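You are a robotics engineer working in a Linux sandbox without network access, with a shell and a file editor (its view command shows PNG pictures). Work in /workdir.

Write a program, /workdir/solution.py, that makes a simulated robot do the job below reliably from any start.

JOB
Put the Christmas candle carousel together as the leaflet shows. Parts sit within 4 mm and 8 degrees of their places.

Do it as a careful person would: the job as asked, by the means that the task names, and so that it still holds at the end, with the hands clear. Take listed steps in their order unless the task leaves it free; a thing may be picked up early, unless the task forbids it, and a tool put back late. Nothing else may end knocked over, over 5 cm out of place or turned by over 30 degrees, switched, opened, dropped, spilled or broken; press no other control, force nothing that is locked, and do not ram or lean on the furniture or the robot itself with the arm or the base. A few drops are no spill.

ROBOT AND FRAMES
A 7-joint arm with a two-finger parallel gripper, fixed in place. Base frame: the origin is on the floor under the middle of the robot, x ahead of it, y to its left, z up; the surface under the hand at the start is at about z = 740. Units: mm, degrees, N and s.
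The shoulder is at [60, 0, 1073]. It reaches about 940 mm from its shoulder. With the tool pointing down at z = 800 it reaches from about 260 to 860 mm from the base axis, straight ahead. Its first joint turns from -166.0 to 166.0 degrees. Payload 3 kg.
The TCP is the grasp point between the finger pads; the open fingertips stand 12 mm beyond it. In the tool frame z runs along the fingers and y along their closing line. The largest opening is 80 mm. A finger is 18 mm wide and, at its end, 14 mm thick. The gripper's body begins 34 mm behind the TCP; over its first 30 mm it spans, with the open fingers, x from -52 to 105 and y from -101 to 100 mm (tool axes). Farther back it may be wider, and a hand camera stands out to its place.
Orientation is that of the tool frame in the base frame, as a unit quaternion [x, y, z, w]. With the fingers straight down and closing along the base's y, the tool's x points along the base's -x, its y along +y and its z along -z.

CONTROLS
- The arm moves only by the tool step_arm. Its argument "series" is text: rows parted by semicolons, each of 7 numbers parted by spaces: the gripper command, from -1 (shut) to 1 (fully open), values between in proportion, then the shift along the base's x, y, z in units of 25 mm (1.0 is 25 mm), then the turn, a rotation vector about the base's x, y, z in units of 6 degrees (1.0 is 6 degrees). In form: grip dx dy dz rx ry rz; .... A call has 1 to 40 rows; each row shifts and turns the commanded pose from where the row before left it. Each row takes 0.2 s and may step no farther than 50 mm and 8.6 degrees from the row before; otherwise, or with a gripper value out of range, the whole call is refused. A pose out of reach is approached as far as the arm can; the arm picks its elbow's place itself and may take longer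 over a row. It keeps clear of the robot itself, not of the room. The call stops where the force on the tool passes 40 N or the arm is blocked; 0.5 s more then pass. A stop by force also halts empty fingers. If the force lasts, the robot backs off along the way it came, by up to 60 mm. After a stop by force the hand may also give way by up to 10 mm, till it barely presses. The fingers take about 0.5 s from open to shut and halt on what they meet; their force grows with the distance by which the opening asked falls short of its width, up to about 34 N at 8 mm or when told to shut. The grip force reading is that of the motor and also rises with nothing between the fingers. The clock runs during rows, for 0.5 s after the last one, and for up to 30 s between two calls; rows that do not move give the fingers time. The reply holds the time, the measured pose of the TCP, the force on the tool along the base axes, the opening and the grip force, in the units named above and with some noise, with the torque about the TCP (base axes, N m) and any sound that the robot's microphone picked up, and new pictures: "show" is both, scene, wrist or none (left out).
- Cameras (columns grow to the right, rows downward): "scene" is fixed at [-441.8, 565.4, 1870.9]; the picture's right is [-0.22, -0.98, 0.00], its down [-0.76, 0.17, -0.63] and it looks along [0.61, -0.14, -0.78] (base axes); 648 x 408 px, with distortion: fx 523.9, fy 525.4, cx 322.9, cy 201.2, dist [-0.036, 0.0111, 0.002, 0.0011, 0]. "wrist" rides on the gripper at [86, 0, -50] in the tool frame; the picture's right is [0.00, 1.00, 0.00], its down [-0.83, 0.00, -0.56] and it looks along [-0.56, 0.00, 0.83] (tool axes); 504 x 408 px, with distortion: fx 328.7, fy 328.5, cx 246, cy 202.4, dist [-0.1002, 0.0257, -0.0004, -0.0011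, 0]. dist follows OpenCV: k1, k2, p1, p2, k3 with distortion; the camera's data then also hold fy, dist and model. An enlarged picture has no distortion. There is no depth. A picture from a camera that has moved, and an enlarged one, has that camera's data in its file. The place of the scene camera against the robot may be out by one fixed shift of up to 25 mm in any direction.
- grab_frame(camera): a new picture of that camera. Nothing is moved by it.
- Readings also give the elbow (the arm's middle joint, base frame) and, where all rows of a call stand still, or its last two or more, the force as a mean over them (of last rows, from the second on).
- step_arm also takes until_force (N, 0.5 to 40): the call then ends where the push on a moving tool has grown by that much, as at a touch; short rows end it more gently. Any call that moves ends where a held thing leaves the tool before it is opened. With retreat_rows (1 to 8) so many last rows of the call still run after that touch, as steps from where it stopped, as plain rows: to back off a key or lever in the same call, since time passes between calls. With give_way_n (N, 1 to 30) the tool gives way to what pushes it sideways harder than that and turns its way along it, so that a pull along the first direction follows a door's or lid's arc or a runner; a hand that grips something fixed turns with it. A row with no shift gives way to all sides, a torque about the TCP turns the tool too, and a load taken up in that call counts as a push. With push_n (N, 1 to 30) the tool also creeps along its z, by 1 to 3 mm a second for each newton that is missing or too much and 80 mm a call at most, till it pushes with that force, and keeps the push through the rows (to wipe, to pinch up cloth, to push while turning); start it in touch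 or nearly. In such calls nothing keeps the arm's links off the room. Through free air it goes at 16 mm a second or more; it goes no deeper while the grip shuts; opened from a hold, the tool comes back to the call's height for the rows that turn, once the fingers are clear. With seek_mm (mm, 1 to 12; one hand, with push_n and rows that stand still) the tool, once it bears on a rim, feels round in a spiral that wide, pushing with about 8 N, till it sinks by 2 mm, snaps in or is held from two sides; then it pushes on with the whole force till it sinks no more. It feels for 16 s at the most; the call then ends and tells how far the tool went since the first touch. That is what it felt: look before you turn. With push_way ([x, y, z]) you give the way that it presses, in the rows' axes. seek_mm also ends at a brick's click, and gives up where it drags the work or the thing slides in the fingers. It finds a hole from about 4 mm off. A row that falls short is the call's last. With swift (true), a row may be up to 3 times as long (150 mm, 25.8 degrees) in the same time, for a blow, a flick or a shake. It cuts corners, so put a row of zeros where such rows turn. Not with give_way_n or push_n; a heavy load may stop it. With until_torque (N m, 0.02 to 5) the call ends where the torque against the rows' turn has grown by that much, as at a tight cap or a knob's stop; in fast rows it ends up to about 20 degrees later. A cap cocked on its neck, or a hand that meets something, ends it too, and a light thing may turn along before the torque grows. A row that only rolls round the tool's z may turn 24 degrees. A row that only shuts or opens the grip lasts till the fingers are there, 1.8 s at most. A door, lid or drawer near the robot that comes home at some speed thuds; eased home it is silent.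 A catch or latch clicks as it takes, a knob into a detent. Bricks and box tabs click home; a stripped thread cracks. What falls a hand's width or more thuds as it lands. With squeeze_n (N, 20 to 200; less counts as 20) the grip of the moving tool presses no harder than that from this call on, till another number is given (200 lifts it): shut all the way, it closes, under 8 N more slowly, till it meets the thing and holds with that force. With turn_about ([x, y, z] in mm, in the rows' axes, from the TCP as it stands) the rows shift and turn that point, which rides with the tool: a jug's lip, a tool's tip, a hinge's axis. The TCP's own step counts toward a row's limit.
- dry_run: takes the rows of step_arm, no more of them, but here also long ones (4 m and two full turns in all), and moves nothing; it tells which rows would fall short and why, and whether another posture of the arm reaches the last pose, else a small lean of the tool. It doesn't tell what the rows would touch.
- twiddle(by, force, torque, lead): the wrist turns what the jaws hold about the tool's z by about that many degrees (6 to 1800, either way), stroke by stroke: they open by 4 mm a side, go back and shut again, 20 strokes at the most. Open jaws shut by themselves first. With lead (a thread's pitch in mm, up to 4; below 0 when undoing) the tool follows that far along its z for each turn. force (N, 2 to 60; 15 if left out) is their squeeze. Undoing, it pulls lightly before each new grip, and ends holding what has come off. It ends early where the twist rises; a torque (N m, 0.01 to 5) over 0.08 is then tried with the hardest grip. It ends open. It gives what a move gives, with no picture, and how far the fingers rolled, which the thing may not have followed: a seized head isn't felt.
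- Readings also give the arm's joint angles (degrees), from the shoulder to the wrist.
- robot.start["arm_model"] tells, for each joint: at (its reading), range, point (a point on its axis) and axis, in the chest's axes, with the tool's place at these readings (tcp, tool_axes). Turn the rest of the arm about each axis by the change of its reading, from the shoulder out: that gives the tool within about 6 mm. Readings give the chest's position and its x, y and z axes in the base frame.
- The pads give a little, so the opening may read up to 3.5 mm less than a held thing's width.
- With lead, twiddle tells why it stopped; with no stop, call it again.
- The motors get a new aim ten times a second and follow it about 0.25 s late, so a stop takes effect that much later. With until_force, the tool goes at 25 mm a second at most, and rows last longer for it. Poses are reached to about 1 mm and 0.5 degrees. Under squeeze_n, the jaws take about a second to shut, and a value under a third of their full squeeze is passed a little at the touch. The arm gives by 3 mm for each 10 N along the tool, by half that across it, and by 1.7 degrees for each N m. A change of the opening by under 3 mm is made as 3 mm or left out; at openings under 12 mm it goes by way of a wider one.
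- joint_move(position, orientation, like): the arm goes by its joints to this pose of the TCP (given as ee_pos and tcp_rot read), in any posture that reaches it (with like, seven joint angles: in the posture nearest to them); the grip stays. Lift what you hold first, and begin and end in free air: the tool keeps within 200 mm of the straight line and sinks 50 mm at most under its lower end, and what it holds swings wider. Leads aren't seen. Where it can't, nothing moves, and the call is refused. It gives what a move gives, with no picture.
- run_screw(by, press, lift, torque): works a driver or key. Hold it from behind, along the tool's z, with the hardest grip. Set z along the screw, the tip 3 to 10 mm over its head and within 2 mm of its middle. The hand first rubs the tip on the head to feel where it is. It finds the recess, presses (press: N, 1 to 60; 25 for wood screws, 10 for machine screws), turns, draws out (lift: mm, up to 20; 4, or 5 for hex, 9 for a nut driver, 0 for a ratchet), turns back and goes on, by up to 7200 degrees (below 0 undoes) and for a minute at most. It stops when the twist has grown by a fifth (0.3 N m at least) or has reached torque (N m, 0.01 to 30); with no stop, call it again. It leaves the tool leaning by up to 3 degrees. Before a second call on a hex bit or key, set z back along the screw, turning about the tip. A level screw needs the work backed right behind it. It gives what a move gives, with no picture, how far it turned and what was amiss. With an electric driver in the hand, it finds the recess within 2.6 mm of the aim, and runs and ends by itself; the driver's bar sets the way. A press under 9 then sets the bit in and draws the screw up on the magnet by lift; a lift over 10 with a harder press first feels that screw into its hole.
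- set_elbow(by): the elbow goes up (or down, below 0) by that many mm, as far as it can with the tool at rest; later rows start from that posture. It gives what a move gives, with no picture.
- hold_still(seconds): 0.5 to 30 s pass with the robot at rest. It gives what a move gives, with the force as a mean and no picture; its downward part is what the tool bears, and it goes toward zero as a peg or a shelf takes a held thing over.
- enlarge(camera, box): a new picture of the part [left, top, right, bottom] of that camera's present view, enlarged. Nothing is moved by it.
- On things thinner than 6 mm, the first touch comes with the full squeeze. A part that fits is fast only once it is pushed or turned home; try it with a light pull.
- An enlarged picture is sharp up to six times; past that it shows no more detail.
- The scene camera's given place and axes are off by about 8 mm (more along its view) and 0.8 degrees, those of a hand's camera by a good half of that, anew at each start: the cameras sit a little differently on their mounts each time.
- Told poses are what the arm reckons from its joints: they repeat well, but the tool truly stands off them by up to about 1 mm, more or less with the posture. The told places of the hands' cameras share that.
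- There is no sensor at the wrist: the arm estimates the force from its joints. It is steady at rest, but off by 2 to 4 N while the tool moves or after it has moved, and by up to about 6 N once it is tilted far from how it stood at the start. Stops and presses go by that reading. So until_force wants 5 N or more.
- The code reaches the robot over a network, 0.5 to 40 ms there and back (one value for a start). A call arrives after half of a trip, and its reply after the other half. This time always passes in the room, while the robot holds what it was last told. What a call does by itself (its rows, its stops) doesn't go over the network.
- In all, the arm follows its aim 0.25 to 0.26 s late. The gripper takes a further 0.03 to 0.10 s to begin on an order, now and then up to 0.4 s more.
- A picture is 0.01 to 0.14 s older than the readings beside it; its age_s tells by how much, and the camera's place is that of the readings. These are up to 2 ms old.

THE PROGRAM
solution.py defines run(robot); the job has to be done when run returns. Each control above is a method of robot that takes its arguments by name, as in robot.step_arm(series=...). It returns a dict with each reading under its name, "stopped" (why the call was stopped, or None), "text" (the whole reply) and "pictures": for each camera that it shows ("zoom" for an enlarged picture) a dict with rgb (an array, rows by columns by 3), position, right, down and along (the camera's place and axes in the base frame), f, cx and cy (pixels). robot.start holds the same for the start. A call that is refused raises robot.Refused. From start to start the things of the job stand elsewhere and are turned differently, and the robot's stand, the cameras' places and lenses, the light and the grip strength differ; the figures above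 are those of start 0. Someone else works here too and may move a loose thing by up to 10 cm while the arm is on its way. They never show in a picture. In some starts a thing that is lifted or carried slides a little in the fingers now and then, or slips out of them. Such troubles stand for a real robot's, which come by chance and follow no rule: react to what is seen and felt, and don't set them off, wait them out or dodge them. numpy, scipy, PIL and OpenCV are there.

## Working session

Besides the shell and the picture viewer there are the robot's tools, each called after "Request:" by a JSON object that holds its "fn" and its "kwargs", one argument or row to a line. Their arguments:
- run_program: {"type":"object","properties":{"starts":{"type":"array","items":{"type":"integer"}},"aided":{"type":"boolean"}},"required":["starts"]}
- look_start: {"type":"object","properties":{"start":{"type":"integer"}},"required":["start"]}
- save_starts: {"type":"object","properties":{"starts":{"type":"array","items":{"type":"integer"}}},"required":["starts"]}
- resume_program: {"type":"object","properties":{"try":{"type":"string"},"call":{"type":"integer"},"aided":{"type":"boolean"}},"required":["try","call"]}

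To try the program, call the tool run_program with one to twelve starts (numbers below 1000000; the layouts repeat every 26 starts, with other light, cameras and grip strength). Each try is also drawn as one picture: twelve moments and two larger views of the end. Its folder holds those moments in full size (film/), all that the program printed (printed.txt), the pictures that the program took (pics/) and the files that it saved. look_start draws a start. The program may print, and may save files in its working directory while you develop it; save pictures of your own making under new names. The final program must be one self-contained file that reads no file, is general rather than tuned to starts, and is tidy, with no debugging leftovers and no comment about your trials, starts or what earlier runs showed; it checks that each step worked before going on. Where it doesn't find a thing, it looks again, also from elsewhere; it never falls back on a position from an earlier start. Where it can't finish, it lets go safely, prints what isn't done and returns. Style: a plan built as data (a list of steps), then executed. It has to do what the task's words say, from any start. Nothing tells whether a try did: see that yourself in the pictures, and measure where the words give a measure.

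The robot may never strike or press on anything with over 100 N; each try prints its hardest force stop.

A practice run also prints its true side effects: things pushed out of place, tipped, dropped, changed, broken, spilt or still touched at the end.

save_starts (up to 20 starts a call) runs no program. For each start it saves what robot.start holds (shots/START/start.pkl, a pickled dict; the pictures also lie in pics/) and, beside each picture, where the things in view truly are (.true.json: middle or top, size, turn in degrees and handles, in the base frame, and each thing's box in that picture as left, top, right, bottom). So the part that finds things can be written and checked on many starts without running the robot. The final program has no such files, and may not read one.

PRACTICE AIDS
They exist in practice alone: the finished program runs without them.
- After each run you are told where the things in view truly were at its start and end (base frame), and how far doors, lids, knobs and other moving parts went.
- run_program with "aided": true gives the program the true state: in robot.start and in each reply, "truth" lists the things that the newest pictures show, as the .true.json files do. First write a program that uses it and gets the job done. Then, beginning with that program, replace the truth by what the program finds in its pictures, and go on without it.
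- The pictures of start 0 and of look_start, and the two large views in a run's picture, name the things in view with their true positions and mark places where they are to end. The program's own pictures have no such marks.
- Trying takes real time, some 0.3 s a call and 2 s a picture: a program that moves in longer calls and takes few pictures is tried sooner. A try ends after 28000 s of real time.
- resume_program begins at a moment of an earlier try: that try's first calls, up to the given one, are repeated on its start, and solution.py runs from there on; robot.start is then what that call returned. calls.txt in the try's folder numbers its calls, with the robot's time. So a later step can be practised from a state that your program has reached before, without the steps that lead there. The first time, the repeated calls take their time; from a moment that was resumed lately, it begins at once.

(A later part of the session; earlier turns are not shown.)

```bash
cd /workdir/dev; cat p3_arm.py p4_world.py
```

```text
# ---------------------------------------------------------------- the arm

DOWN = frame(axes=np.diag([-1., 1., -1.]))


class Arm:
    """Kinematics and moves; `aim` is the pose that the tool was last told to take."""

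    def __init__(self, robot):
        self.robot, self.now = robot, robot.start
        model = robot.start['arm_model']
        chest = frame(robot.start['chest position'], np.transpose(robot.start['chest axes']))
        self.zero, self.limits = np.array(model['at']), np.array(model['range']).T
        self.points, self.axes = apply(chest, model['point']), unit(model['axis'] @ chest[:3, :3].T)
        self.home = chest @ frame(model['tcp'], Rotation.from_matrix(np.transpose(model['tool_axes'])).as_matrix())
        self.shoulder = self.points[0]
        self.aim, self.jaws = self.pose, self.opening

    @property
    def pose(self):
        return frame(self.now['ee_pos'], Rotation.from_quat(self.now['tcp_rot']).as_matrix())

    @property
    def opening(self):
        return self.now['opening']

    @property
    def joints(self):
        return np.array(self.now['joint angles'], float)

    def forward(self, joints):
        """Tool poses, and the points and axes of the joints, for rows of joint angles."""
        link = np.tile(EYE, (len(joints), 1, 1))
        points, axes = np.zeros((2, len(joints), 7, 3))
        for j, (point, axis) in enumerate(zip(self.points, self.axes)):
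            points[:, j], axes[:, j] = link[:, :3, :3] @ point + link[:, :3, 3], link[:, :3, :3] @ axis
            step = np.tile(EYE, (len(joints), 1, 1))
            step[:, :3, :3] = Rotation.from_rotvec(
                np.outer(joints[:, j] - self.zero[j], axis), degrees=True).as_matrix()
            step[:, :3, 3] = point - step[:, :3, :3] @ point
            link = link @ step
        return link @ self.home, points, axes

    def solve(self, poses, seed=None):
        """Elbow-up joint angles for the poses, and whether each pose is reached."""
        poses = np.array(poses)
        low, high = self.limits + [[3], [-3]]
        joints = np.tile([0., 20, 0, 115, 0, 45, 0], (len(poses), 1))
        joints[:, 0] = bearing((poses[:, :3, 3] - 200 * poses[:, :3, 2] - self.shoulder).T)
        roll = joints[:, 0] - bearing(np.cross(poses[:, :3, 1], Z).T)
        joints[:, 6] = (roll - (low[6] + high[6]) / 2 + 180) % 360 + (low[6] + high[6]) / 2 - 180
        if seed is not None:
            joints[:] = seed
        for _ in range(40):
            tool, points, axes = self.forward(joints)
            turned = Rotation.from_matrix(poses[:, :3, :3] @ tool[:, :3, :3].transpose(0, 2, 1)).as_rotvec()
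            error = np.c_[poses[:, :3, 3] - tool[:, :3, 3], 200 * turned]
            reached = np.abs(error).max(1) < .3
            if reached.all():
                break
            slopes = np.concatenate([np.cross(axes, tool[:, None, :3, 3] - points), 200 * axes], 2)
            slopes[:, 2] = 0
            step = np.degrees(np.linalg.solve(slopes @ slopes.transpose(0, 2, 1) + 100 * np.eye(7),
                                              slopes @ error[..., None])[..., 0])
            joints = np.clip(joints + step / np.maximum(1, np.abs(step).max(1, keepdims=True) / 20), low, high)
        return joints, reached

    def strain(self, joints):
        """How near the joints are to their limits and to a stretched wrist."""
        room = np.minimum(joints - self.limits[0], self.limits[1] - joints)
        return ((np.maximum(0, 1 - room / 30) ** 2).sum(1) * 4 + np.maximum(0, 1 - joints[:, 5] / 15)
                + np.abs(joints[:, 4]) / 120 + np.abs(joints[:, 6]) / 300)

    def balls(self, joints):
        """Centres and radii of balls that enclose the wrist and the forearm."""
        _, points, axes = self.forward(joints)
        elbow, wrist, flange = points[:, 3], points[:, 5], points[:, 6]
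        centres = [wrist, wrist + 75 * axes[:, 5], wrist - 75 * axes[:, 5], flange - 107 * axes[:, 6],
                   (2 * wrist + elbow) / 3, elbow]
        return np.stack(centres, 1), np.array([62, 60, 60, 75, 95, 110])

    def send(self, rows, **options):
        grip = np.clip(self.jaws / 40 - 1, -1, 1)
        for first in range(0, len(rows), 40):
            series = '; '.join(' '.join(f'{value:.4f}' for value in (grip, *row)) for row in rows[first:first + 40])
            self.now = self.robot.step_arm(series=series, **options)
            if self.now['stopped']:
                return False
        return True

    def line(self, pose, speed=150., **options):
        """Goes straight to the pose; tells whether it got there without a stop."""
        way, turned = pose[:3, 3] - self.aim[:3, 3], rotation_between(self.aim, pose)
        count = int(max(np.linalg.norm(way) / (.2 * speed), np.linalg.norm(turned) / 7)) + 1
        free = self.send([np.r_[way / 25, turned / 6] / count] * count, **options)
        if free:
            self.aim = pose
        else:
            gone = unit(way) * ((self.pose[:3, 3] - self.aim[:3, 3]) @ unit(way))
            self.aim = shift(*gone) @ self.aim
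        if distance(self.aim, self.pose) > 4 or angle_between(self.aim, self.pose) > 2:
            self.aim, free = self.pose, False
        return free

    def swing(self, pose, joints):
        """Goes to the pose by the joints."""
        try:
            self.now = self.robot.joint_move(
                position=pose[:3, 3].tolist(), orientation=Rotation.from_matrix(pose[:3, :3]).as_quat().tolist(),
                like=joints.tolist())
        except self.robot.Refused:
            return False
        arrived = not self.now['stopped'] and distance(pose, self.pose) < 4
        self.aim = pose if arrived else self.pose
        return arrived

    def grip(self, opening, **options):
        self.jaws = opening
        self.send([np.zeros(6)], **options)

    def picture(self, camera='wrist'):
        self.now = self.robot.hold_still(seconds=.5)
        return self.robot.grab_frame(camera=camera)['pictures'][camera]


# ---------------------------------------------------------------- what is on the table

def resting(shape, pose):
    """The pose, lowered until the shape touches the level z = 0."""
    return shift(z=-apply(pose, shape.corners)[:, 2].min()) @ pose


def toppled(shape, *angles):
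    return [resting(shape, turn(Y, angle)) for angle in angles]


def lying_vane(roll):
    """A vane rolled about its blade, with both its ends on the ground."""
    poses = [resting(VANE, turn(Y, pitch) @ turn(X, roll)) for pitch in np.arange(-15, 25, .2)]
    return min(poses, key=lambda pose: apply(pose, VANE.middle)[2])


RACK_TOP = 22.
BLADE_FLAT = shift(z=1.2) @ turn(X, -BLADE_PITCH) @ shift(z=-10)

# `fold` is the number of like positions in a full turn; `rests` are the poses in which a thing is laid out,
# `falls` those in which it may also come to lie.
Kind = namedtuple('Kind', 'name shape colour count fold rests falls', defaults=([EYE], []))
ROUND = 24
KINDS = {kind.name: kind for kind in (
    Kind('base', BASE, 'dark', 1, 2),
    Kind('leaflet', LEAFLET, 'grey', 1, 1),
    Kind('vane rack', VANE_RACK, 'pale', 1, 2),
    Kind('post rack', POST_RACK, 'pale', 1, 2),
    Kind('bridge', BRIDGE, 'dark', 1, 2),
    Kind('turntable', TURNTABLE, 'pale', 1, 3, falls=toppled(TURNTABLE, 108.4)),
    Kind('hub', HUB, 'red', 1, 6),
    Kind('candle', CANDLE, 'red', 2, ROUND, falls=toppled(CANDLE, 90)),
    Kind('post', POST, 'pale', 2, ROUND, falls=toppled(POST, 91.2)),
    Kind('tree', TREE, 'green', 2, ROUND, falls=toppled(TREE, 98.4)),
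    Kind('snowman', SNOWMAN, 'grey', 1, ROUND, falls=toppled(SNOWMAN, 95.7)),
    Kind('vane', VANE, 'pale', 6, 1,
         rests=[*map(lying_vane, (-90, -80, -45)), BLADE_FLAT, shift(z=RACK_TOP) @ BLADE_FLAT],
         falls=[*map(lying_vane, (90, 152))]))}

# Where parts may stand in their racks.
PERCHES = {
    'candle': ('post rack', [shift(55 * k - 82.5, 0, 6) for k in range(4)]),
    'post': ('post rack', [shift(55 * k - 82.5, 0, 18.5) for k in range(4)]),
    'vane': ('vane rack', [shift(52 * k - 130, 0, RACK_TOP) @ turn(Z, side) @ turn(Y, 3)
                           for k in range(6) for side in (90, -90)])}

CELL, SPAN = 4., 1200.
GRID = np.dstack(np.meshgrid(*[np.arange(-SPAN, SPAN, CELL)] * 2))


def spins(kind):
    return [turn(Z, angle) for angle in np.arange(0, 360, 360 / kind.fold)]


def like(kind, pose, other):
    """Of the poses that look the same as this one, the nearest to the other."""
    return min((pose @ spin for spin in spins(kind)), key=lambda pose: angle_between(pose, other))


def at_level(points, z):
    return np.concatenate([points, np.full(points.shape[:-1] + (1,), z)], -1)


class Thing:
    """A thing and its pose; in the hand or once fitted, it follows its holder."""

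    def __init__(self, kind, pose):
        self.kind, self.shape, self.holder, self.local = kind, kind.shape, None, pose

    @property
    def pose(self):
        return self.local if self.holder is None else self.holder.pose @ self.local

    @pose.setter
    def pose(self, pose):
        self.local = pose if self.holder is None else inverse(self.holder.pose) @ pose

    @property
    def middle(self):
        return apply(self.pose, self.shape.middle)

    @property
    def cloud(self):
        return apply(self.pose, self.shape.cloud)

    def attach(self, holder):
        pose, self.holder = self.pose, holder
        self.pose = pose


class World:
    """The things that the wrist camera has found."""

    def __init__(self):
        self.things, self.mount, self.tint, self.top = [], EYE, None, None

    def all(self, name):
        return [thing for thing in self.things if thing.kind.name == name]

    def cover(self, *leave):
        return [(thing.shape, thing.pose) for thing in self.things if thing not in leave]

    def take_in(self, view):
        view.sort_colours(self.tint)
        if self.top is not None:
            view.over_table = sample(self.top, (view.ground() + SPAN) / CELL) > 0
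        return view

    def map_table(self, views):
        self.tint, self.top = table_tint(views), None
        table = sum(sample(np.float32(self.take_in(view).colours['table'] & view.clear),
                           view.project(at_level(GRID, TABLE))) * (view.pose[2, 2] < -.7) for view in views)
        table = cv2.morphologyEx(np.uint8(table > .5), cv2.MORPH_OPEN, np.ones((7, 7)))
        outlines = cv2.findContours(table, cv2.RETR_EXTERNAL, cv2.CHAIN_APPROX_SIMPLE)[0]
        self.top = cv2.fillConvexPoly(np.zeros_like(table), cv2.convexHull(max(outlines, key=cv2.contourArea)), 1)
        for view in views:
            self.take_in(view)

    def evidence(self, kind, view, *leave):
        """Per pixel: 1 for the kind's colour where no known thing explains it, -1 for bare table."""
        alike, other = np.zeros((2, *view.size), np.uint8)
        for thing in self.things:
            if thing not in leave:
                same = thing.kind.colour == kind.colour or thing.shape in (LEAFLET, BASE) and kind.colour != 'green'
                (alike if same else other)[:] |= view.mask(thing.shape, thing.pose)
        alike, own = grow(alike, 2), view.colours[kind.colour]
        marks = np.where(own, 1., -.3 * (other == 0)) * (alike == 0) * view.over_table
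        return np.float32(np.where(view.colours['table'], -1, marks) * view.clear)

    @staticmethod
    def seeing(views, point, most=4):
        """The views that have the point nearest to their middles."""
        away = [np.linalg.norm(view.project(point) - view.centre) for view in views]
        return [views[i] for i in np.argsort(away) if views[i].holds(views[i].project(point), 12)
                and views[i].clear[tuple(np.int32(views[i].project(point)[::-1]))]][:most]

    @staticmethod
    def spots(kind, marks):
        """Places on the table where the kind's colour gathers, the strongest first."""
        level = at_level(GRID, TABLE + min(kind.shape.middle[2], 20))
        seen = sum(sample(np.dstack([np.maximum(mark, 0), np.float32(view.clear)]), view.project(level))
                   for view, mark in marks.items())
        blur = min(kind.shape.size / 6, 40) / CELL
        heap = cv2.GaussianBlur(seen[..., 0] / np.maximum(seen[..., 1], 1), (0, 0), blur)
        peaks = (heap == grow(heap, int(2 * blur) + 2)) & (heap > .06)
        return GRID[peaks][np.argsort(-heap[peaks])][:kind.count + 6]

    @staticmethod
    def guesses(kind, rests, spot, marks):
        """Resting poses near a spot whose silhouettes best cover the kind's colour."""
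        shape = kind.shape
        step = max(1.5, shape.size / 70)
        half, slack = int(.75 * shape.size / step) + 4, int((.3 * shape.size + 10) / step)
        offsets = np.arange(-half - slack, half + slack + 1) * step
        found = []
        for rest in rests:
            middle = apply(rest, shape.middle)
            level = TABLE + min(middle[2], 20)
            plane = at_level(np.dstack(np.meshgrid(offsets, offsets)) + spot, level)
            flat = {view: sample(np.dstack([mark, np.maximum(mark, 0)]), view.project(plane))
                    for view, mark in marks.items()}
            fold = 1 if lean(rest) > 1 else 360 if shape in (BASE, TURNTABLE, HUB) or kind.fold == ROUND else kind.fold
            for yaw in np.arange(0, 360 / fold, 5 + 5 * (shape.size < 150)):
                pose = on_table(*spot, yaw) @ shift(*-middle[:2]) @ rest
                score, area = 0, 0
                for view in marks:
                    def cast(points):
                        rays = apply(pose, points) - view.eye
                        return (view.eye[:2] + rays[:, :2] * (level - view.eye[2]) / np.minimum(rays[:, 2:], -1)
                                - spot) / step + half
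                    mask = shape.paint((2 * half + 1,) * 2, cast)
                    pattern = np.float32(np.dstack([mask, -1. * (grow(mask, 4) - mask)]))
                    score = score + cv2.matchTemplate(flat[view], pattern, cv2.TM_CCORR)
                    area += int(mask.sum())
                _, best, _, cell = cv2.minMaxLoc(score)
                found.append((best / (area + 1), id(rest), shift(*(np.array(cell) - slack) * step) @ pose))
        found.sort(key=lambda guess: -guess[0])
        kept = []
        for score, rest, pose in found:
            if score > max(.05, .5 * found[0][0]) and all(
                    rest != other or angle_between(pose, seen) > 30 for other, seen in kept):
                kept.append((rest, pose))
        return [pose for _, pose in kept[:6]]

    def settle(self, kind, pose, views, *leave, spin=False):
        """Fits a resting thing; `spin` first tries all turns of a round body about its own axis."""
        cover = self.cover(*leave)
        spread = [5, 5, .4, .4, .4, 0 if kind.fold == ROUND and lean(pose) < 20 else 6]
        fit = refine(kind.shape, pose, views, spread, cover, reaches=(8, 5, 3, 2))
        if spin and kind.shape in (BASE, TURNTABLE, HUB):
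            poses = [fit.pose @ turn(Z, angle) for angle in np.arange(0, 360 / kind.fold, 2)]
            pose = max(poses, key=lambda pose: glance(kind.shape, pose, views))
            fit = refine(kind.shape, pose, views, spread, cover, reaches=(4, 3, 2))
        return fit

    def loosen(self, fit, views, *leave):
        """Fits a vane in all its freedoms, since it may lean on something; keeps the fit it has if that will do."""
        middle, best = shift(*apply(fit.pose, VANE.middle)), fit
        sight = unit(views[0].eye - middle[:3, 3])
        for height, roll in product((0, 8, 16), (0, -15, 15)) if fit.support < .7 else ():
            pose = shift(*sight * height) @ middle @ turn(fit.pose[:3, 0], roll) @ inverse(middle) @ fit.pose
            other = refine(VANE, pose, views, [5, 5, 5, 10, 10, 10], self.cover(*leave), reaches=(8, 5, 3, 3, 2))
            if other.support > max(best.support, fit.support + .06) and self.possible(VANE, other.pose):
                best = other
        return best

    def possible(self, shape, pose):
        """Whether a shape in this pose stays out of the table."""
        points = apply(pose, shape.cloud)
        sunk = points[None, points[:, 2] < TABLE - 3, :2]
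        return not sunk.size or not sample(cv2.erode(self.top, np.ones((7, 7))), (sunk + SPAN) / CELL).any()

    @staticmethod
    def fill(shape, pose, marks):
        """How well the silhouette agrees with the colours, from -1 to 1."""
        total, area = 0, 1
        for view, mark in marks.items():
            mask = view.mask(shape, pose)
            total += (mark * mask).sum() - (np.maximum(mark, 0) * (grow(mask, 5) - grow(mask, 1))).sum()
            area += np.where(mark == 0, .25, 1)[(mask > 0) & view.clear & view.over_table].sum()
        return total / area

    def candidates(self, kind, rests, marks):
        """Poses in which a thing of this kind may lie on the table."""
        poses = []
        for spot in self.spots(kind, marks):
            near = self.seeing(list(marks), np.r_[spot, TABLE + 10], 3)
            poses += self.guesses(kind, rests, spot, {view: marks[view] for view in near}) if near else []
        return [pose for pose in poses if self.possible(kind.shape, pose)]

    def merit(self, kind, fit, marks, perched):
        """Edges and colours both count, but before a rack of its own colour a part shows only its edges."""
        fill = self.fill(kind.shape, fit.pose, marks)
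        if fill > .1 and fit.support > .25:
            return fit.support + fill / 2 + .1 * perched
        vacant = all(distance(fit.pose, thing.pose) > 20 for thing in self.things if thing.kind.name in PERCHES)
        return (fit.support + .17) * (perched and vacant and fill > -.1)

    def find(self, kind, views, fallen=False):
        """Adds the things of this kind that are not known yet, as far as the pictures show them."""
        if len(self.all(kind.name)) >= kind.count:
            return
        marks = {view: self.evidence(kind, view) for view in views}
        rack, perches = PERCHES.get(kind.name, (None, ()))
        poses = [(thing.pose @ perch, True) for thing in self.all(rack) for perch in perches]
        poses += [(pose, False) for pose in self.candidates(kind, kind.rests + kind.falls * fallen, marks)]
        fits = []
        for pose, perched in poses:
            near = self.seeing(views, apply(pose, kind.shape.middle * (1, .2, .2)))
            if near and self.fill(kind.shape, pose, {view: marks[view] for view in near}) > -.15:
                fits.append((self.settle(kind, pose, near, spin=True), near, perched))
        while fits and len(self.all(kind.name)) < kind.count:
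            merits = [self.merit(kind, fit, {view: marks[view] for view in near}, perched) for fit, near, perched in fits]
            fit, near, _ = fits.pop(int(np.argmax(merits)))
            note('find', kind.name, fit.pose, fit.support, max(merits), len(near))
            if max(merits) < .62:
                break
            self.things.append(Thing(kind, (self.loosen(fit, near) if kind.shape is VANE else fit).pose))
            marks = {view: self.evidence(kind, view) for view in views}

    def follow(self, views):
        """Finds the base anew, with all that stands on it, and the turns of the turntable and the hub."""
        base, = self.all('base')
        fitted = [thing for thing in self.things if isinstance(thing.holder, Thing)]
        marks = {view: self.evidence(base.kind, view, base, *fitted) for view in views}
        before, fits = base.pose, []
        for base.pose in [before] + self.candidates(base.kind, [turn(Z, bearing(before[:3, 0]))], marks):
            fits.append(self.settle(base.kind, base.pose, views, base, spin=True))
        base.pose = like(base.kind, max(fits, key=lambda fit: fit.support).pose, before)
        for rotor in fitted:
            if rotor.shape in (TURNTABLE, HUB):
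                riders = [thing for thing in fitted if thing.holder is rotor]
                rotor.pose = like(rotor.kind, self.settle(rotor.kind, rotor.pose, views, rotor, *riders, spin=True).pose, rotor.pose)

    def find_all(self, views, fallen=True):
        """Looks for all that is missing; tells whether everything is known then."""
        for also_fallen, kind in product((False, True)[:1 + fallen], KINDS.values()):
            self.find(kind, views, also_fallen)
        return len(self.things) == sum(kind.count for kind in KINDS.values())

    def update(self, views):
        """Forgets the loose things in whose places the pictures show bare table, and looks for them."""
        for thing in [thing for thing in self.things if thing.holder is None and thing.shape is not BASE]:
            bare = [view.colours['table'][(view.mask(thing.shape, thing.pose) > 0) & view.clear]
                    for view in self.seeing(views, thing.middle)]
            if any(pixels.size > 50 and pixels.mean() > .45 for pixels in bare):
                self.things.remove(thing)
        return self.find_all(views)

    def calibrate(self, views):
        """Finds how the camera sits on its mount from pictures of the base, taken from several sides."""
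        base, = self.all('base')
        spread = [10, 10, .5, 0, 0, 4, 6, 6, 12, .6, .6, .6]
        fits = [refine(BASE, base.pose, views, spread, start=depth * np.eye(12)[8], reaches=(16, 10, 6, 4))
                for depth in (-24, -12, 0, 12, 24)]
        fit = max(fits, key=lambda fit: fit.support)
        for view in views:
            view.pose = view.pose @ fit.mount
        pose = self.settle(base.kind, fit.pose, views, base, spin=True).pose
        for view in views:
            view.pose = view.pose @ inverse(fit.mount)
        fit = refine(BASE, shift(z=TABLE - pose[2, 3]) @ frame(pose[:3, 3]) @ turn(Z, bearing(pose[:3, 0])), views,
                     spread, start=np.r_[np.zeros(6), fit.moved[6:]], reaches=(6, 4, 3, 3, 2, 2))
        note('calibrate', fit.moved[6:], fit.support)
        if fit.support > .55:
            base.pose, self.mount = fit.pose, fit.mount
        return fit.support > .55
```

```bash
cd /workdir/dev; cat p5_plan.py
```

```text
# ---------------------------------------------------------------- room to move

# Boxes that enclose the hand behind the fingers: x, y and z ranges in the tool's frame.
BODY = [(-20, 20, -101, 101, -48, -34), (-25, 25, -101, 101, -75, -48), (-31, 31, -101, 101, -112, -75),
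        (-52, -18, -18, 18, -81, -44), (74, 109, -13, 13, -83, -52), (20, 80, -5, 5, -97, -68),
        (-44, 44, -44, 44, -170, -108), (-25, 25, -87, -44, -150, -112)]
WANTED_GAPS = np.array([4.] * 4 + [12.] * len(BODY))
HOVER = 70.


def hand(opening):
    side = opening / 2
    finger = [(-9, 9, side, side + 14, -7, 12), (-11, 11, side + 2, side + 25, -34, -7)]
    return np.reshape(finger + [(a, b, -d, -c, e, f) for a, b, c, d, e, f in finger] + BODY, (-1, 3, 2))


def heights(tool, boxes):
    return tool[2, 3] - TABLE + (boxes * tool[2, :3, None]).min(2).sum(1)


def above(tool, height):
    """The pose drawn back as steeply upward as the plane of the fingers allows."""
    return shift(*height * unit(Z - tool[2, 1] * tool[:3, 1])) @ tool


class Room:
    """Things as obstacles for the hand, its load and the arm."""

    def __init__(self, arm, things):
        self.arm, self.points = arm, np.vstack([np.zeros(3)] + [thing.cloud for thing in things])
        self.tree = cKDTree(self.points)

    def hand_gaps(self, tool, boxes, within):
        points = apply(inverse(tool), self.points[((self.points - tool[:3, 3]) ** 2).sum(1) < (190 + within) ** 2])
        low, high = boxes[..., 0], boxes[..., 1]
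        points = points[((points > low.min(0) - within) & (points < high.max(0) + within)).all(1), None]
        gaps = np.linalg.norm(np.maximum(np.maximum(low - points, points - high), 0), axis=2)
        return np.minimum(gaps.min(0, initial=within), heights(tool, boxes))

    def arm_gaps(self, joints):
        centres, radii = self.arm.balls(joints)
        return (np.minimum(self.tree.query(centres)[0], centres[..., 2] - TABLE) - radii).min(1)

    def gap(self, points):
        return self.tree.query(points, distance_upper_bound=100)[0].min(initial=100)

    def costs(self, tools, opening):
        """How awkward it is to come down to each pose: infinite where there is no reach or no room."""
        if not len(tools):
            return np.zeros(0)
        joints, reached = self.arm.solve(tools)
        reached &= self.arm.solve([above(tool, HOVER) for tool in tools], joints)[1]
        costs = np.where(reached & (self.arm_gaps(joints) > 5), self.arm.strain(joints), np.inf)
        boxes = hand(opening)
        for i in np.flatnonzero(costs < np.inf):
            shares = np.ones(len(boxes))
            for height in (0, 12, 25, 45, 70, 110, 160, 220):
                shares = np.minimum(shares, self.hand_gaps(above(tools[i], height), boxes, 12) / WANTED_GAPS)
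                if shares.min() < .25:
                    break
            costs[i] += (1 / shares - 1).sum() if shares.min() >= .25 else np.inf
        return costs

    def passable(self, path, opening, load):
        """Whether a path of joint angles keeps well clear; `load` holds points in the tool's frame."""
        boxes = hand(opening)
        return self.arm_gaps(path).min() > 15 and all(
            self.hand_gaps(tool, boxes, 25).min() >= 25 and self.gap(apply(tool, load)) > 25
            and apply(tool, load)[:, 2].min() > TABLE + 45 for tool in self.arm.forward(path)[0])


# ---------------------------------------------------------------- grips

# `pose` is the tool's pose in the frame of the part.
Grip = namedtuple('Grip', 'pose width opening squeeze cost')

# Height and width of the place where each round part is held.
STEMS = {'turntable': (125, 8), 'snowman': (38, 21), 'tree': (31, 24), 'candle': (48, 14), 'post': (86, 19),
         'hub': (15, 58)}
TILTS = (0, 12, -12, 24, -24, 36, -36, 46, -46)


def downward(x, y, z, yaw, tilt):
    return shift(x, y, z) @ turn(Z, yaw) @ DOWN @ turn(Y, tilt)


def tip_depth(tilt):
    """How far the fingertips' lowest corner lies below the TCP."""
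    return 12 * np.cos(np.radians(tilt)) + 9 * abs(np.sin(np.radians(tilt)))


def fitting_grips(kind):
    """Grips from the part's top, with which it can be put in its seat."""
    if kind.shape is VANE:
        return [Grip(downward(2, 0, 12 + tip_depth(tilt), yaw, tilt), 9.4, 18, 34, abs(tilt) / 6)
                for tilt in TILTS[:5] for yaw in (0, 180)]
    if kind.shape is BRIDGE:
        return [Grip(downward(34, 0, 2 + tip_depth(tilt), 0, tilt), 28, 44, 34, abs(tilt) / 12)
                for tilt in TILTS if tilt > -20]
    height, width = STEMS[kind.name]
    return [Grip(downward(0, 0, max(height, 2 + tip_depth(tilt)), yaw, tilt), width, width + 15, 34, abs(tilt) / 15)
            for tilt in TILTS for yaw in range(0, 360 // kind.fold, 15)]


# Other places by which a vane can be pinched: closing axis, middle and width in its frame, and an added cost.
BLADE_FRAME = shift(z=10) @ turn(X, BLADE_PITCH)
ENDS = [(Z, (1, 0, 2), 32, 0)]
OTHER_PINCHES = [(Y, (2, 0, 14), 9.4, 2), (X, (2, -2.5, 16), 18, 3), (X, (0, 0, -9), 8.8, 3)] + [
    (BLADE_FRAME[:3, 2], apply(BLADE_FRAME, (x, side * x / 7, 0)), 2.4, 4) for x in (45, 65) for side in (-1, 1)]


def pinches(thing, places):
    """Grips of a thing as it lies: square to each place, or more upright so that the fingers clear the table."""
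    grips = []
    for axis, point, width, cost in places:
        closing, anchor = thing.pose[:3, :3] @ axis, apply(thing.pose, point)
        slope = np.degrees(np.arcsin(np.clip(closing[2], -1, 1)))
        rolls = {np.sign(slope) * max(abs(slope) - skew, 0) for skew in (0, 15, 32)}
        offsets = product((0, 3, -3, 6, -6), (6, 8.5)) if axis is X else [(0, 6)]
        for roll, side, tilt, (aside, depth) in product([r for r in rolls if abs(r) < 35], (0, 180), TILTS, offsets):
            skew = abs(slope - roll)
            opening = width + (14 if skew > 5 or width > 20 else 11)
            tool = (shift(*anchor) @ turn(Z, bearing(closing) - 90) @ turn(X, roll) @ downward(0, 0, 0, side, tilt)
                    @ shift(np.clip(tilt / 5, -4, 4) + aside, 0, -depth))
            tool = above(tool, max(0, 1.5 - heights(tool, hand(opening)[:4]).min()))
            x, _, z = apply(inverse(tool), anchor)
            if abs(x) < 7.5 and z < 10.5:
                grips.append(Grip(inverse(thing.pose) @ tool, width, opening, 20,
                                  cost + abs(tilt) / 12 + skew / 6 + abs(aside) / 4 + (depth - 6) / 3))
    return grips


# ---------------------------------------------------------------- choosing the next move

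# A goal is a pose in which a part is let go, and the one in which it then rests; only a seat has a holder.
Goal = namedtuple('Goal', 'pose lands holder cost')
Move = namedtuple('Move', 'cost thing spin grip goals')

BLADE_EDGE = apply(BLADE_FRAME, [(*corner, -1.2) for corner in BLADE[:2]])
ON_EDGE = (shift(*BLADE_EDGE[0]) @ turn(unit(BLADE_EDGE[1] - BLADE_EDGE[0]), BLADE_PITCH - 90)
           @ shift(*-BLADE_EDGE[0]))
# Places round the vane rack where a blade can lie flat on it with its block hanging over.
LEDGES = [turn(Z, side) @ shift(x, y, RACK_TOP) @ turn(Z, yaw) @ BLADE_FLAT for side in (0, 180)
          for x, y, yaw in [(-171, 0, -7)] + [(x, -41.5, yaw) for x in range(-125, 126, 25) for yaw in (83, 93)]]


class Planner:
    """Finds the easiest way to take a part and to put it down again."""

    def __init__(self, arm, world, steps):
        self.arm, self.world, self.steps, self.failed = arm, world, steps, []

    def room(self, *leave, finished=False):
        """The known things as obstacles; `finished` adds the carousel as it is going to stand."""
        things = [thing for thing in self.world.things if thing not in leave]
        if finished:
            poses = {'base': self.world.all('base')[0].pose}
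            for step in {step.part: step for step in self.steps}.values():
                things += [Thing(KINDS[step.part], poses[step.holder] @ seat) for seat in step.seats]
                poses[step.part] = things[-1].pose
        return Room(self.arm, things)

    def seats(self, step):
        holder, = self.world.all(step.holder)
        taken = [thing.local for thing in self.world.all(step.part) if thing.holder is holder]
        return [Goal(shift(z=step.short) @ holder.pose @ seat @ spin, holder.pose @ seat, holder, 0)
                for seat in step.seats if all(distance(seat, other) > 12 for other in taken)
                for spin in spins(KINDS[step.part])]

    @staticmethod
    def goal_costs(room, goals, grip):
        return room.costs([goal.pose @ grip.pose for goal in goals], grip.width + 7) + [goal.cost for goal in goals]

    def moves(self, thing, grips, goals):
        """The best move of the thing to one of the goals, as a list that is empty if there is none."""
        if not grips or not goals:
            return []
        ways = list(product(grips, spins(thing.kind)))
        tools = np.array([thing.pose @ spin @ grip.pose for grip, spin in ways])
        takes = np.array([grip.cost for grip, _ in ways], float)
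        for failed in self.failed:
            takes += [8 * (distance(tool, failed) < 8 and angle_between(tool, failed) < 20) for tool in tools]
        here, there = self.room(), self.room(thing)
        for opening in {grip.opening for grip in grips}:
            some = [i for i, (grip, _) in enumerate(ways) if grip.opening == opening]
            takes[some] += here.costs(tools[some], opening)
        takes = takes.reshape(len(grips), -1)
        best = Move(np.inf, *[None] * 4)
        for i in np.argsort(takes.min(1)):
            if takes[i].min() < best.cost:
                cost = takes[i].min() + self.goal_costs(there, goals, grips[i]).min()
                if cost < best.cost:
                    best = Move(cost, thing, spins(thing.kind)[takes[i].argmin()], grips[i], goals)
        return [best] if best.thing else []

    def ledges(self, vane, seats, release):
        """Goals from which a vane comes to lie on the flat of its blade, where it can be taken for a seat."""
        racks, room = self.world.all('vane rack'), self.room(vane)
        others = self.room(vane, *racks)
        flats = [rack.pose @ ledge for rack in racks for ledge in LEDGES
                 if others.gap(apply(rack.pose @ ledge, VANE.cloud)) > 12]
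        costs = np.min([room.costs([flat @ grip.pose for flat in flats], grip.opening) + grip.cost
                        + self.goal_costs(room, seats, grip).min(initial=np.inf if seats else 0)
                        for grip in fitting_grips(vane.kind)[:6]], 0)
        return [Goal(shift(z=.7) @ flat @ release, flat, None, cost) for flat, cost in zip(flats, costs) if cost < np.inf]

    @staticmethod
    def ease(room, thing):
        """The cost of the easiest grip with which the thing can go on toward its seat."""
        grips = fitting_grips(thing.kind) if lean(thing.pose) < 40 else pinches(thing, ENDS)
        return min((room.costs([thing.pose @ spin @ grip.pose for spin in spins(thing.kind)], grip.opening).min()
                    + grip.cost for grip in grips if grip.cost < 2.5), default=np.inf)

    def free_spots(self, thing):
        """Goals on the bare table where the thing is easy to take again."""
        room, rest = self.room(thing, finished=True), thing.kind.rests[0]
        inner = cv2.erode(self.world.top, np.ones((41, 41))) > 0
        spots = GRID[::8, ::8][inner[::8, ::8]]
        spots = spots[np.abs(np.linalg.norm(spots - self.arm.shoulder[:2], axis=1) - 550) < 170]
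        merits = (np.minimum(cKDTree(room.points[:, :2]).query(spots)[0], 110)
                  - np.linalg.norm(spots - thing.middle[:2], axis=1) / 15)
        goals = []
        for spot, yaw in product(spots[np.argsort(-merits)[:4]], range(0, 360, 30)):
            pose = on_table(*spot, yaw) @ shift(*-apply(rest, thing.shape.middle)[:2]) @ rest
            if room.gap(apply(pose, thing.shape.cloud)) > 25:
                goals.append(Goal(shift(z=.3) @ pose, pose, None, self.ease(room, Thing(thing.kind, pose))))
        return [goal for goal in goals if goal.cost < np.inf]

    def moves_aside(self, thing):
        """Moves that put a thing where it is easier to take."""
        if thing.shape is not VANE:
            return self.moves(thing, fitting_grips(thing.kind), self.free_spots(thing))
        goals = self.free_spots(thing) if lean(thing.pose) > 55 else self.ledges(thing, [], EYE)
        return self.moves(thing, pinches(thing, ENDS + OTHER_PINCHES), goals)

    def boxed_in(self):
        """The loose parts that will be hard to take once the carousel stands."""
        room = self.room(finished=True)
        return [thing for thing in self.world.things if thing.shape in (BRIDGE, VANE)
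                and self.ease(room, thing) > self.ease(self.room(), thing) + 3]

    def next_move(self, step):
        """A move to a seat if there is one, or else one that makes such a move possible."""
        loose, seats = [thing for thing in self.world.all(step.part) if thing.holder is None], self.seats(step)
        moves = [move for thing in loose if lean(thing.pose) < 40
                 for move in self.moves(thing, fitting_grips(thing.kind), seats)]
        moves = moves or [move for vane in loose if vane.shape is VANE and vane.pose[2, 1] < -.85
                          for move in self.moves(vane, pinches(vane, ENDS), self.ledges(vane, seats, ON_EDGE))]
        moves = moves or [move for thing in loose for move in self.moves_aside(thing)]
        if not moves:
            raise Trouble(f'no {step.part} can be taken')
        return min(moves, key=lambda move: move.cost)
```

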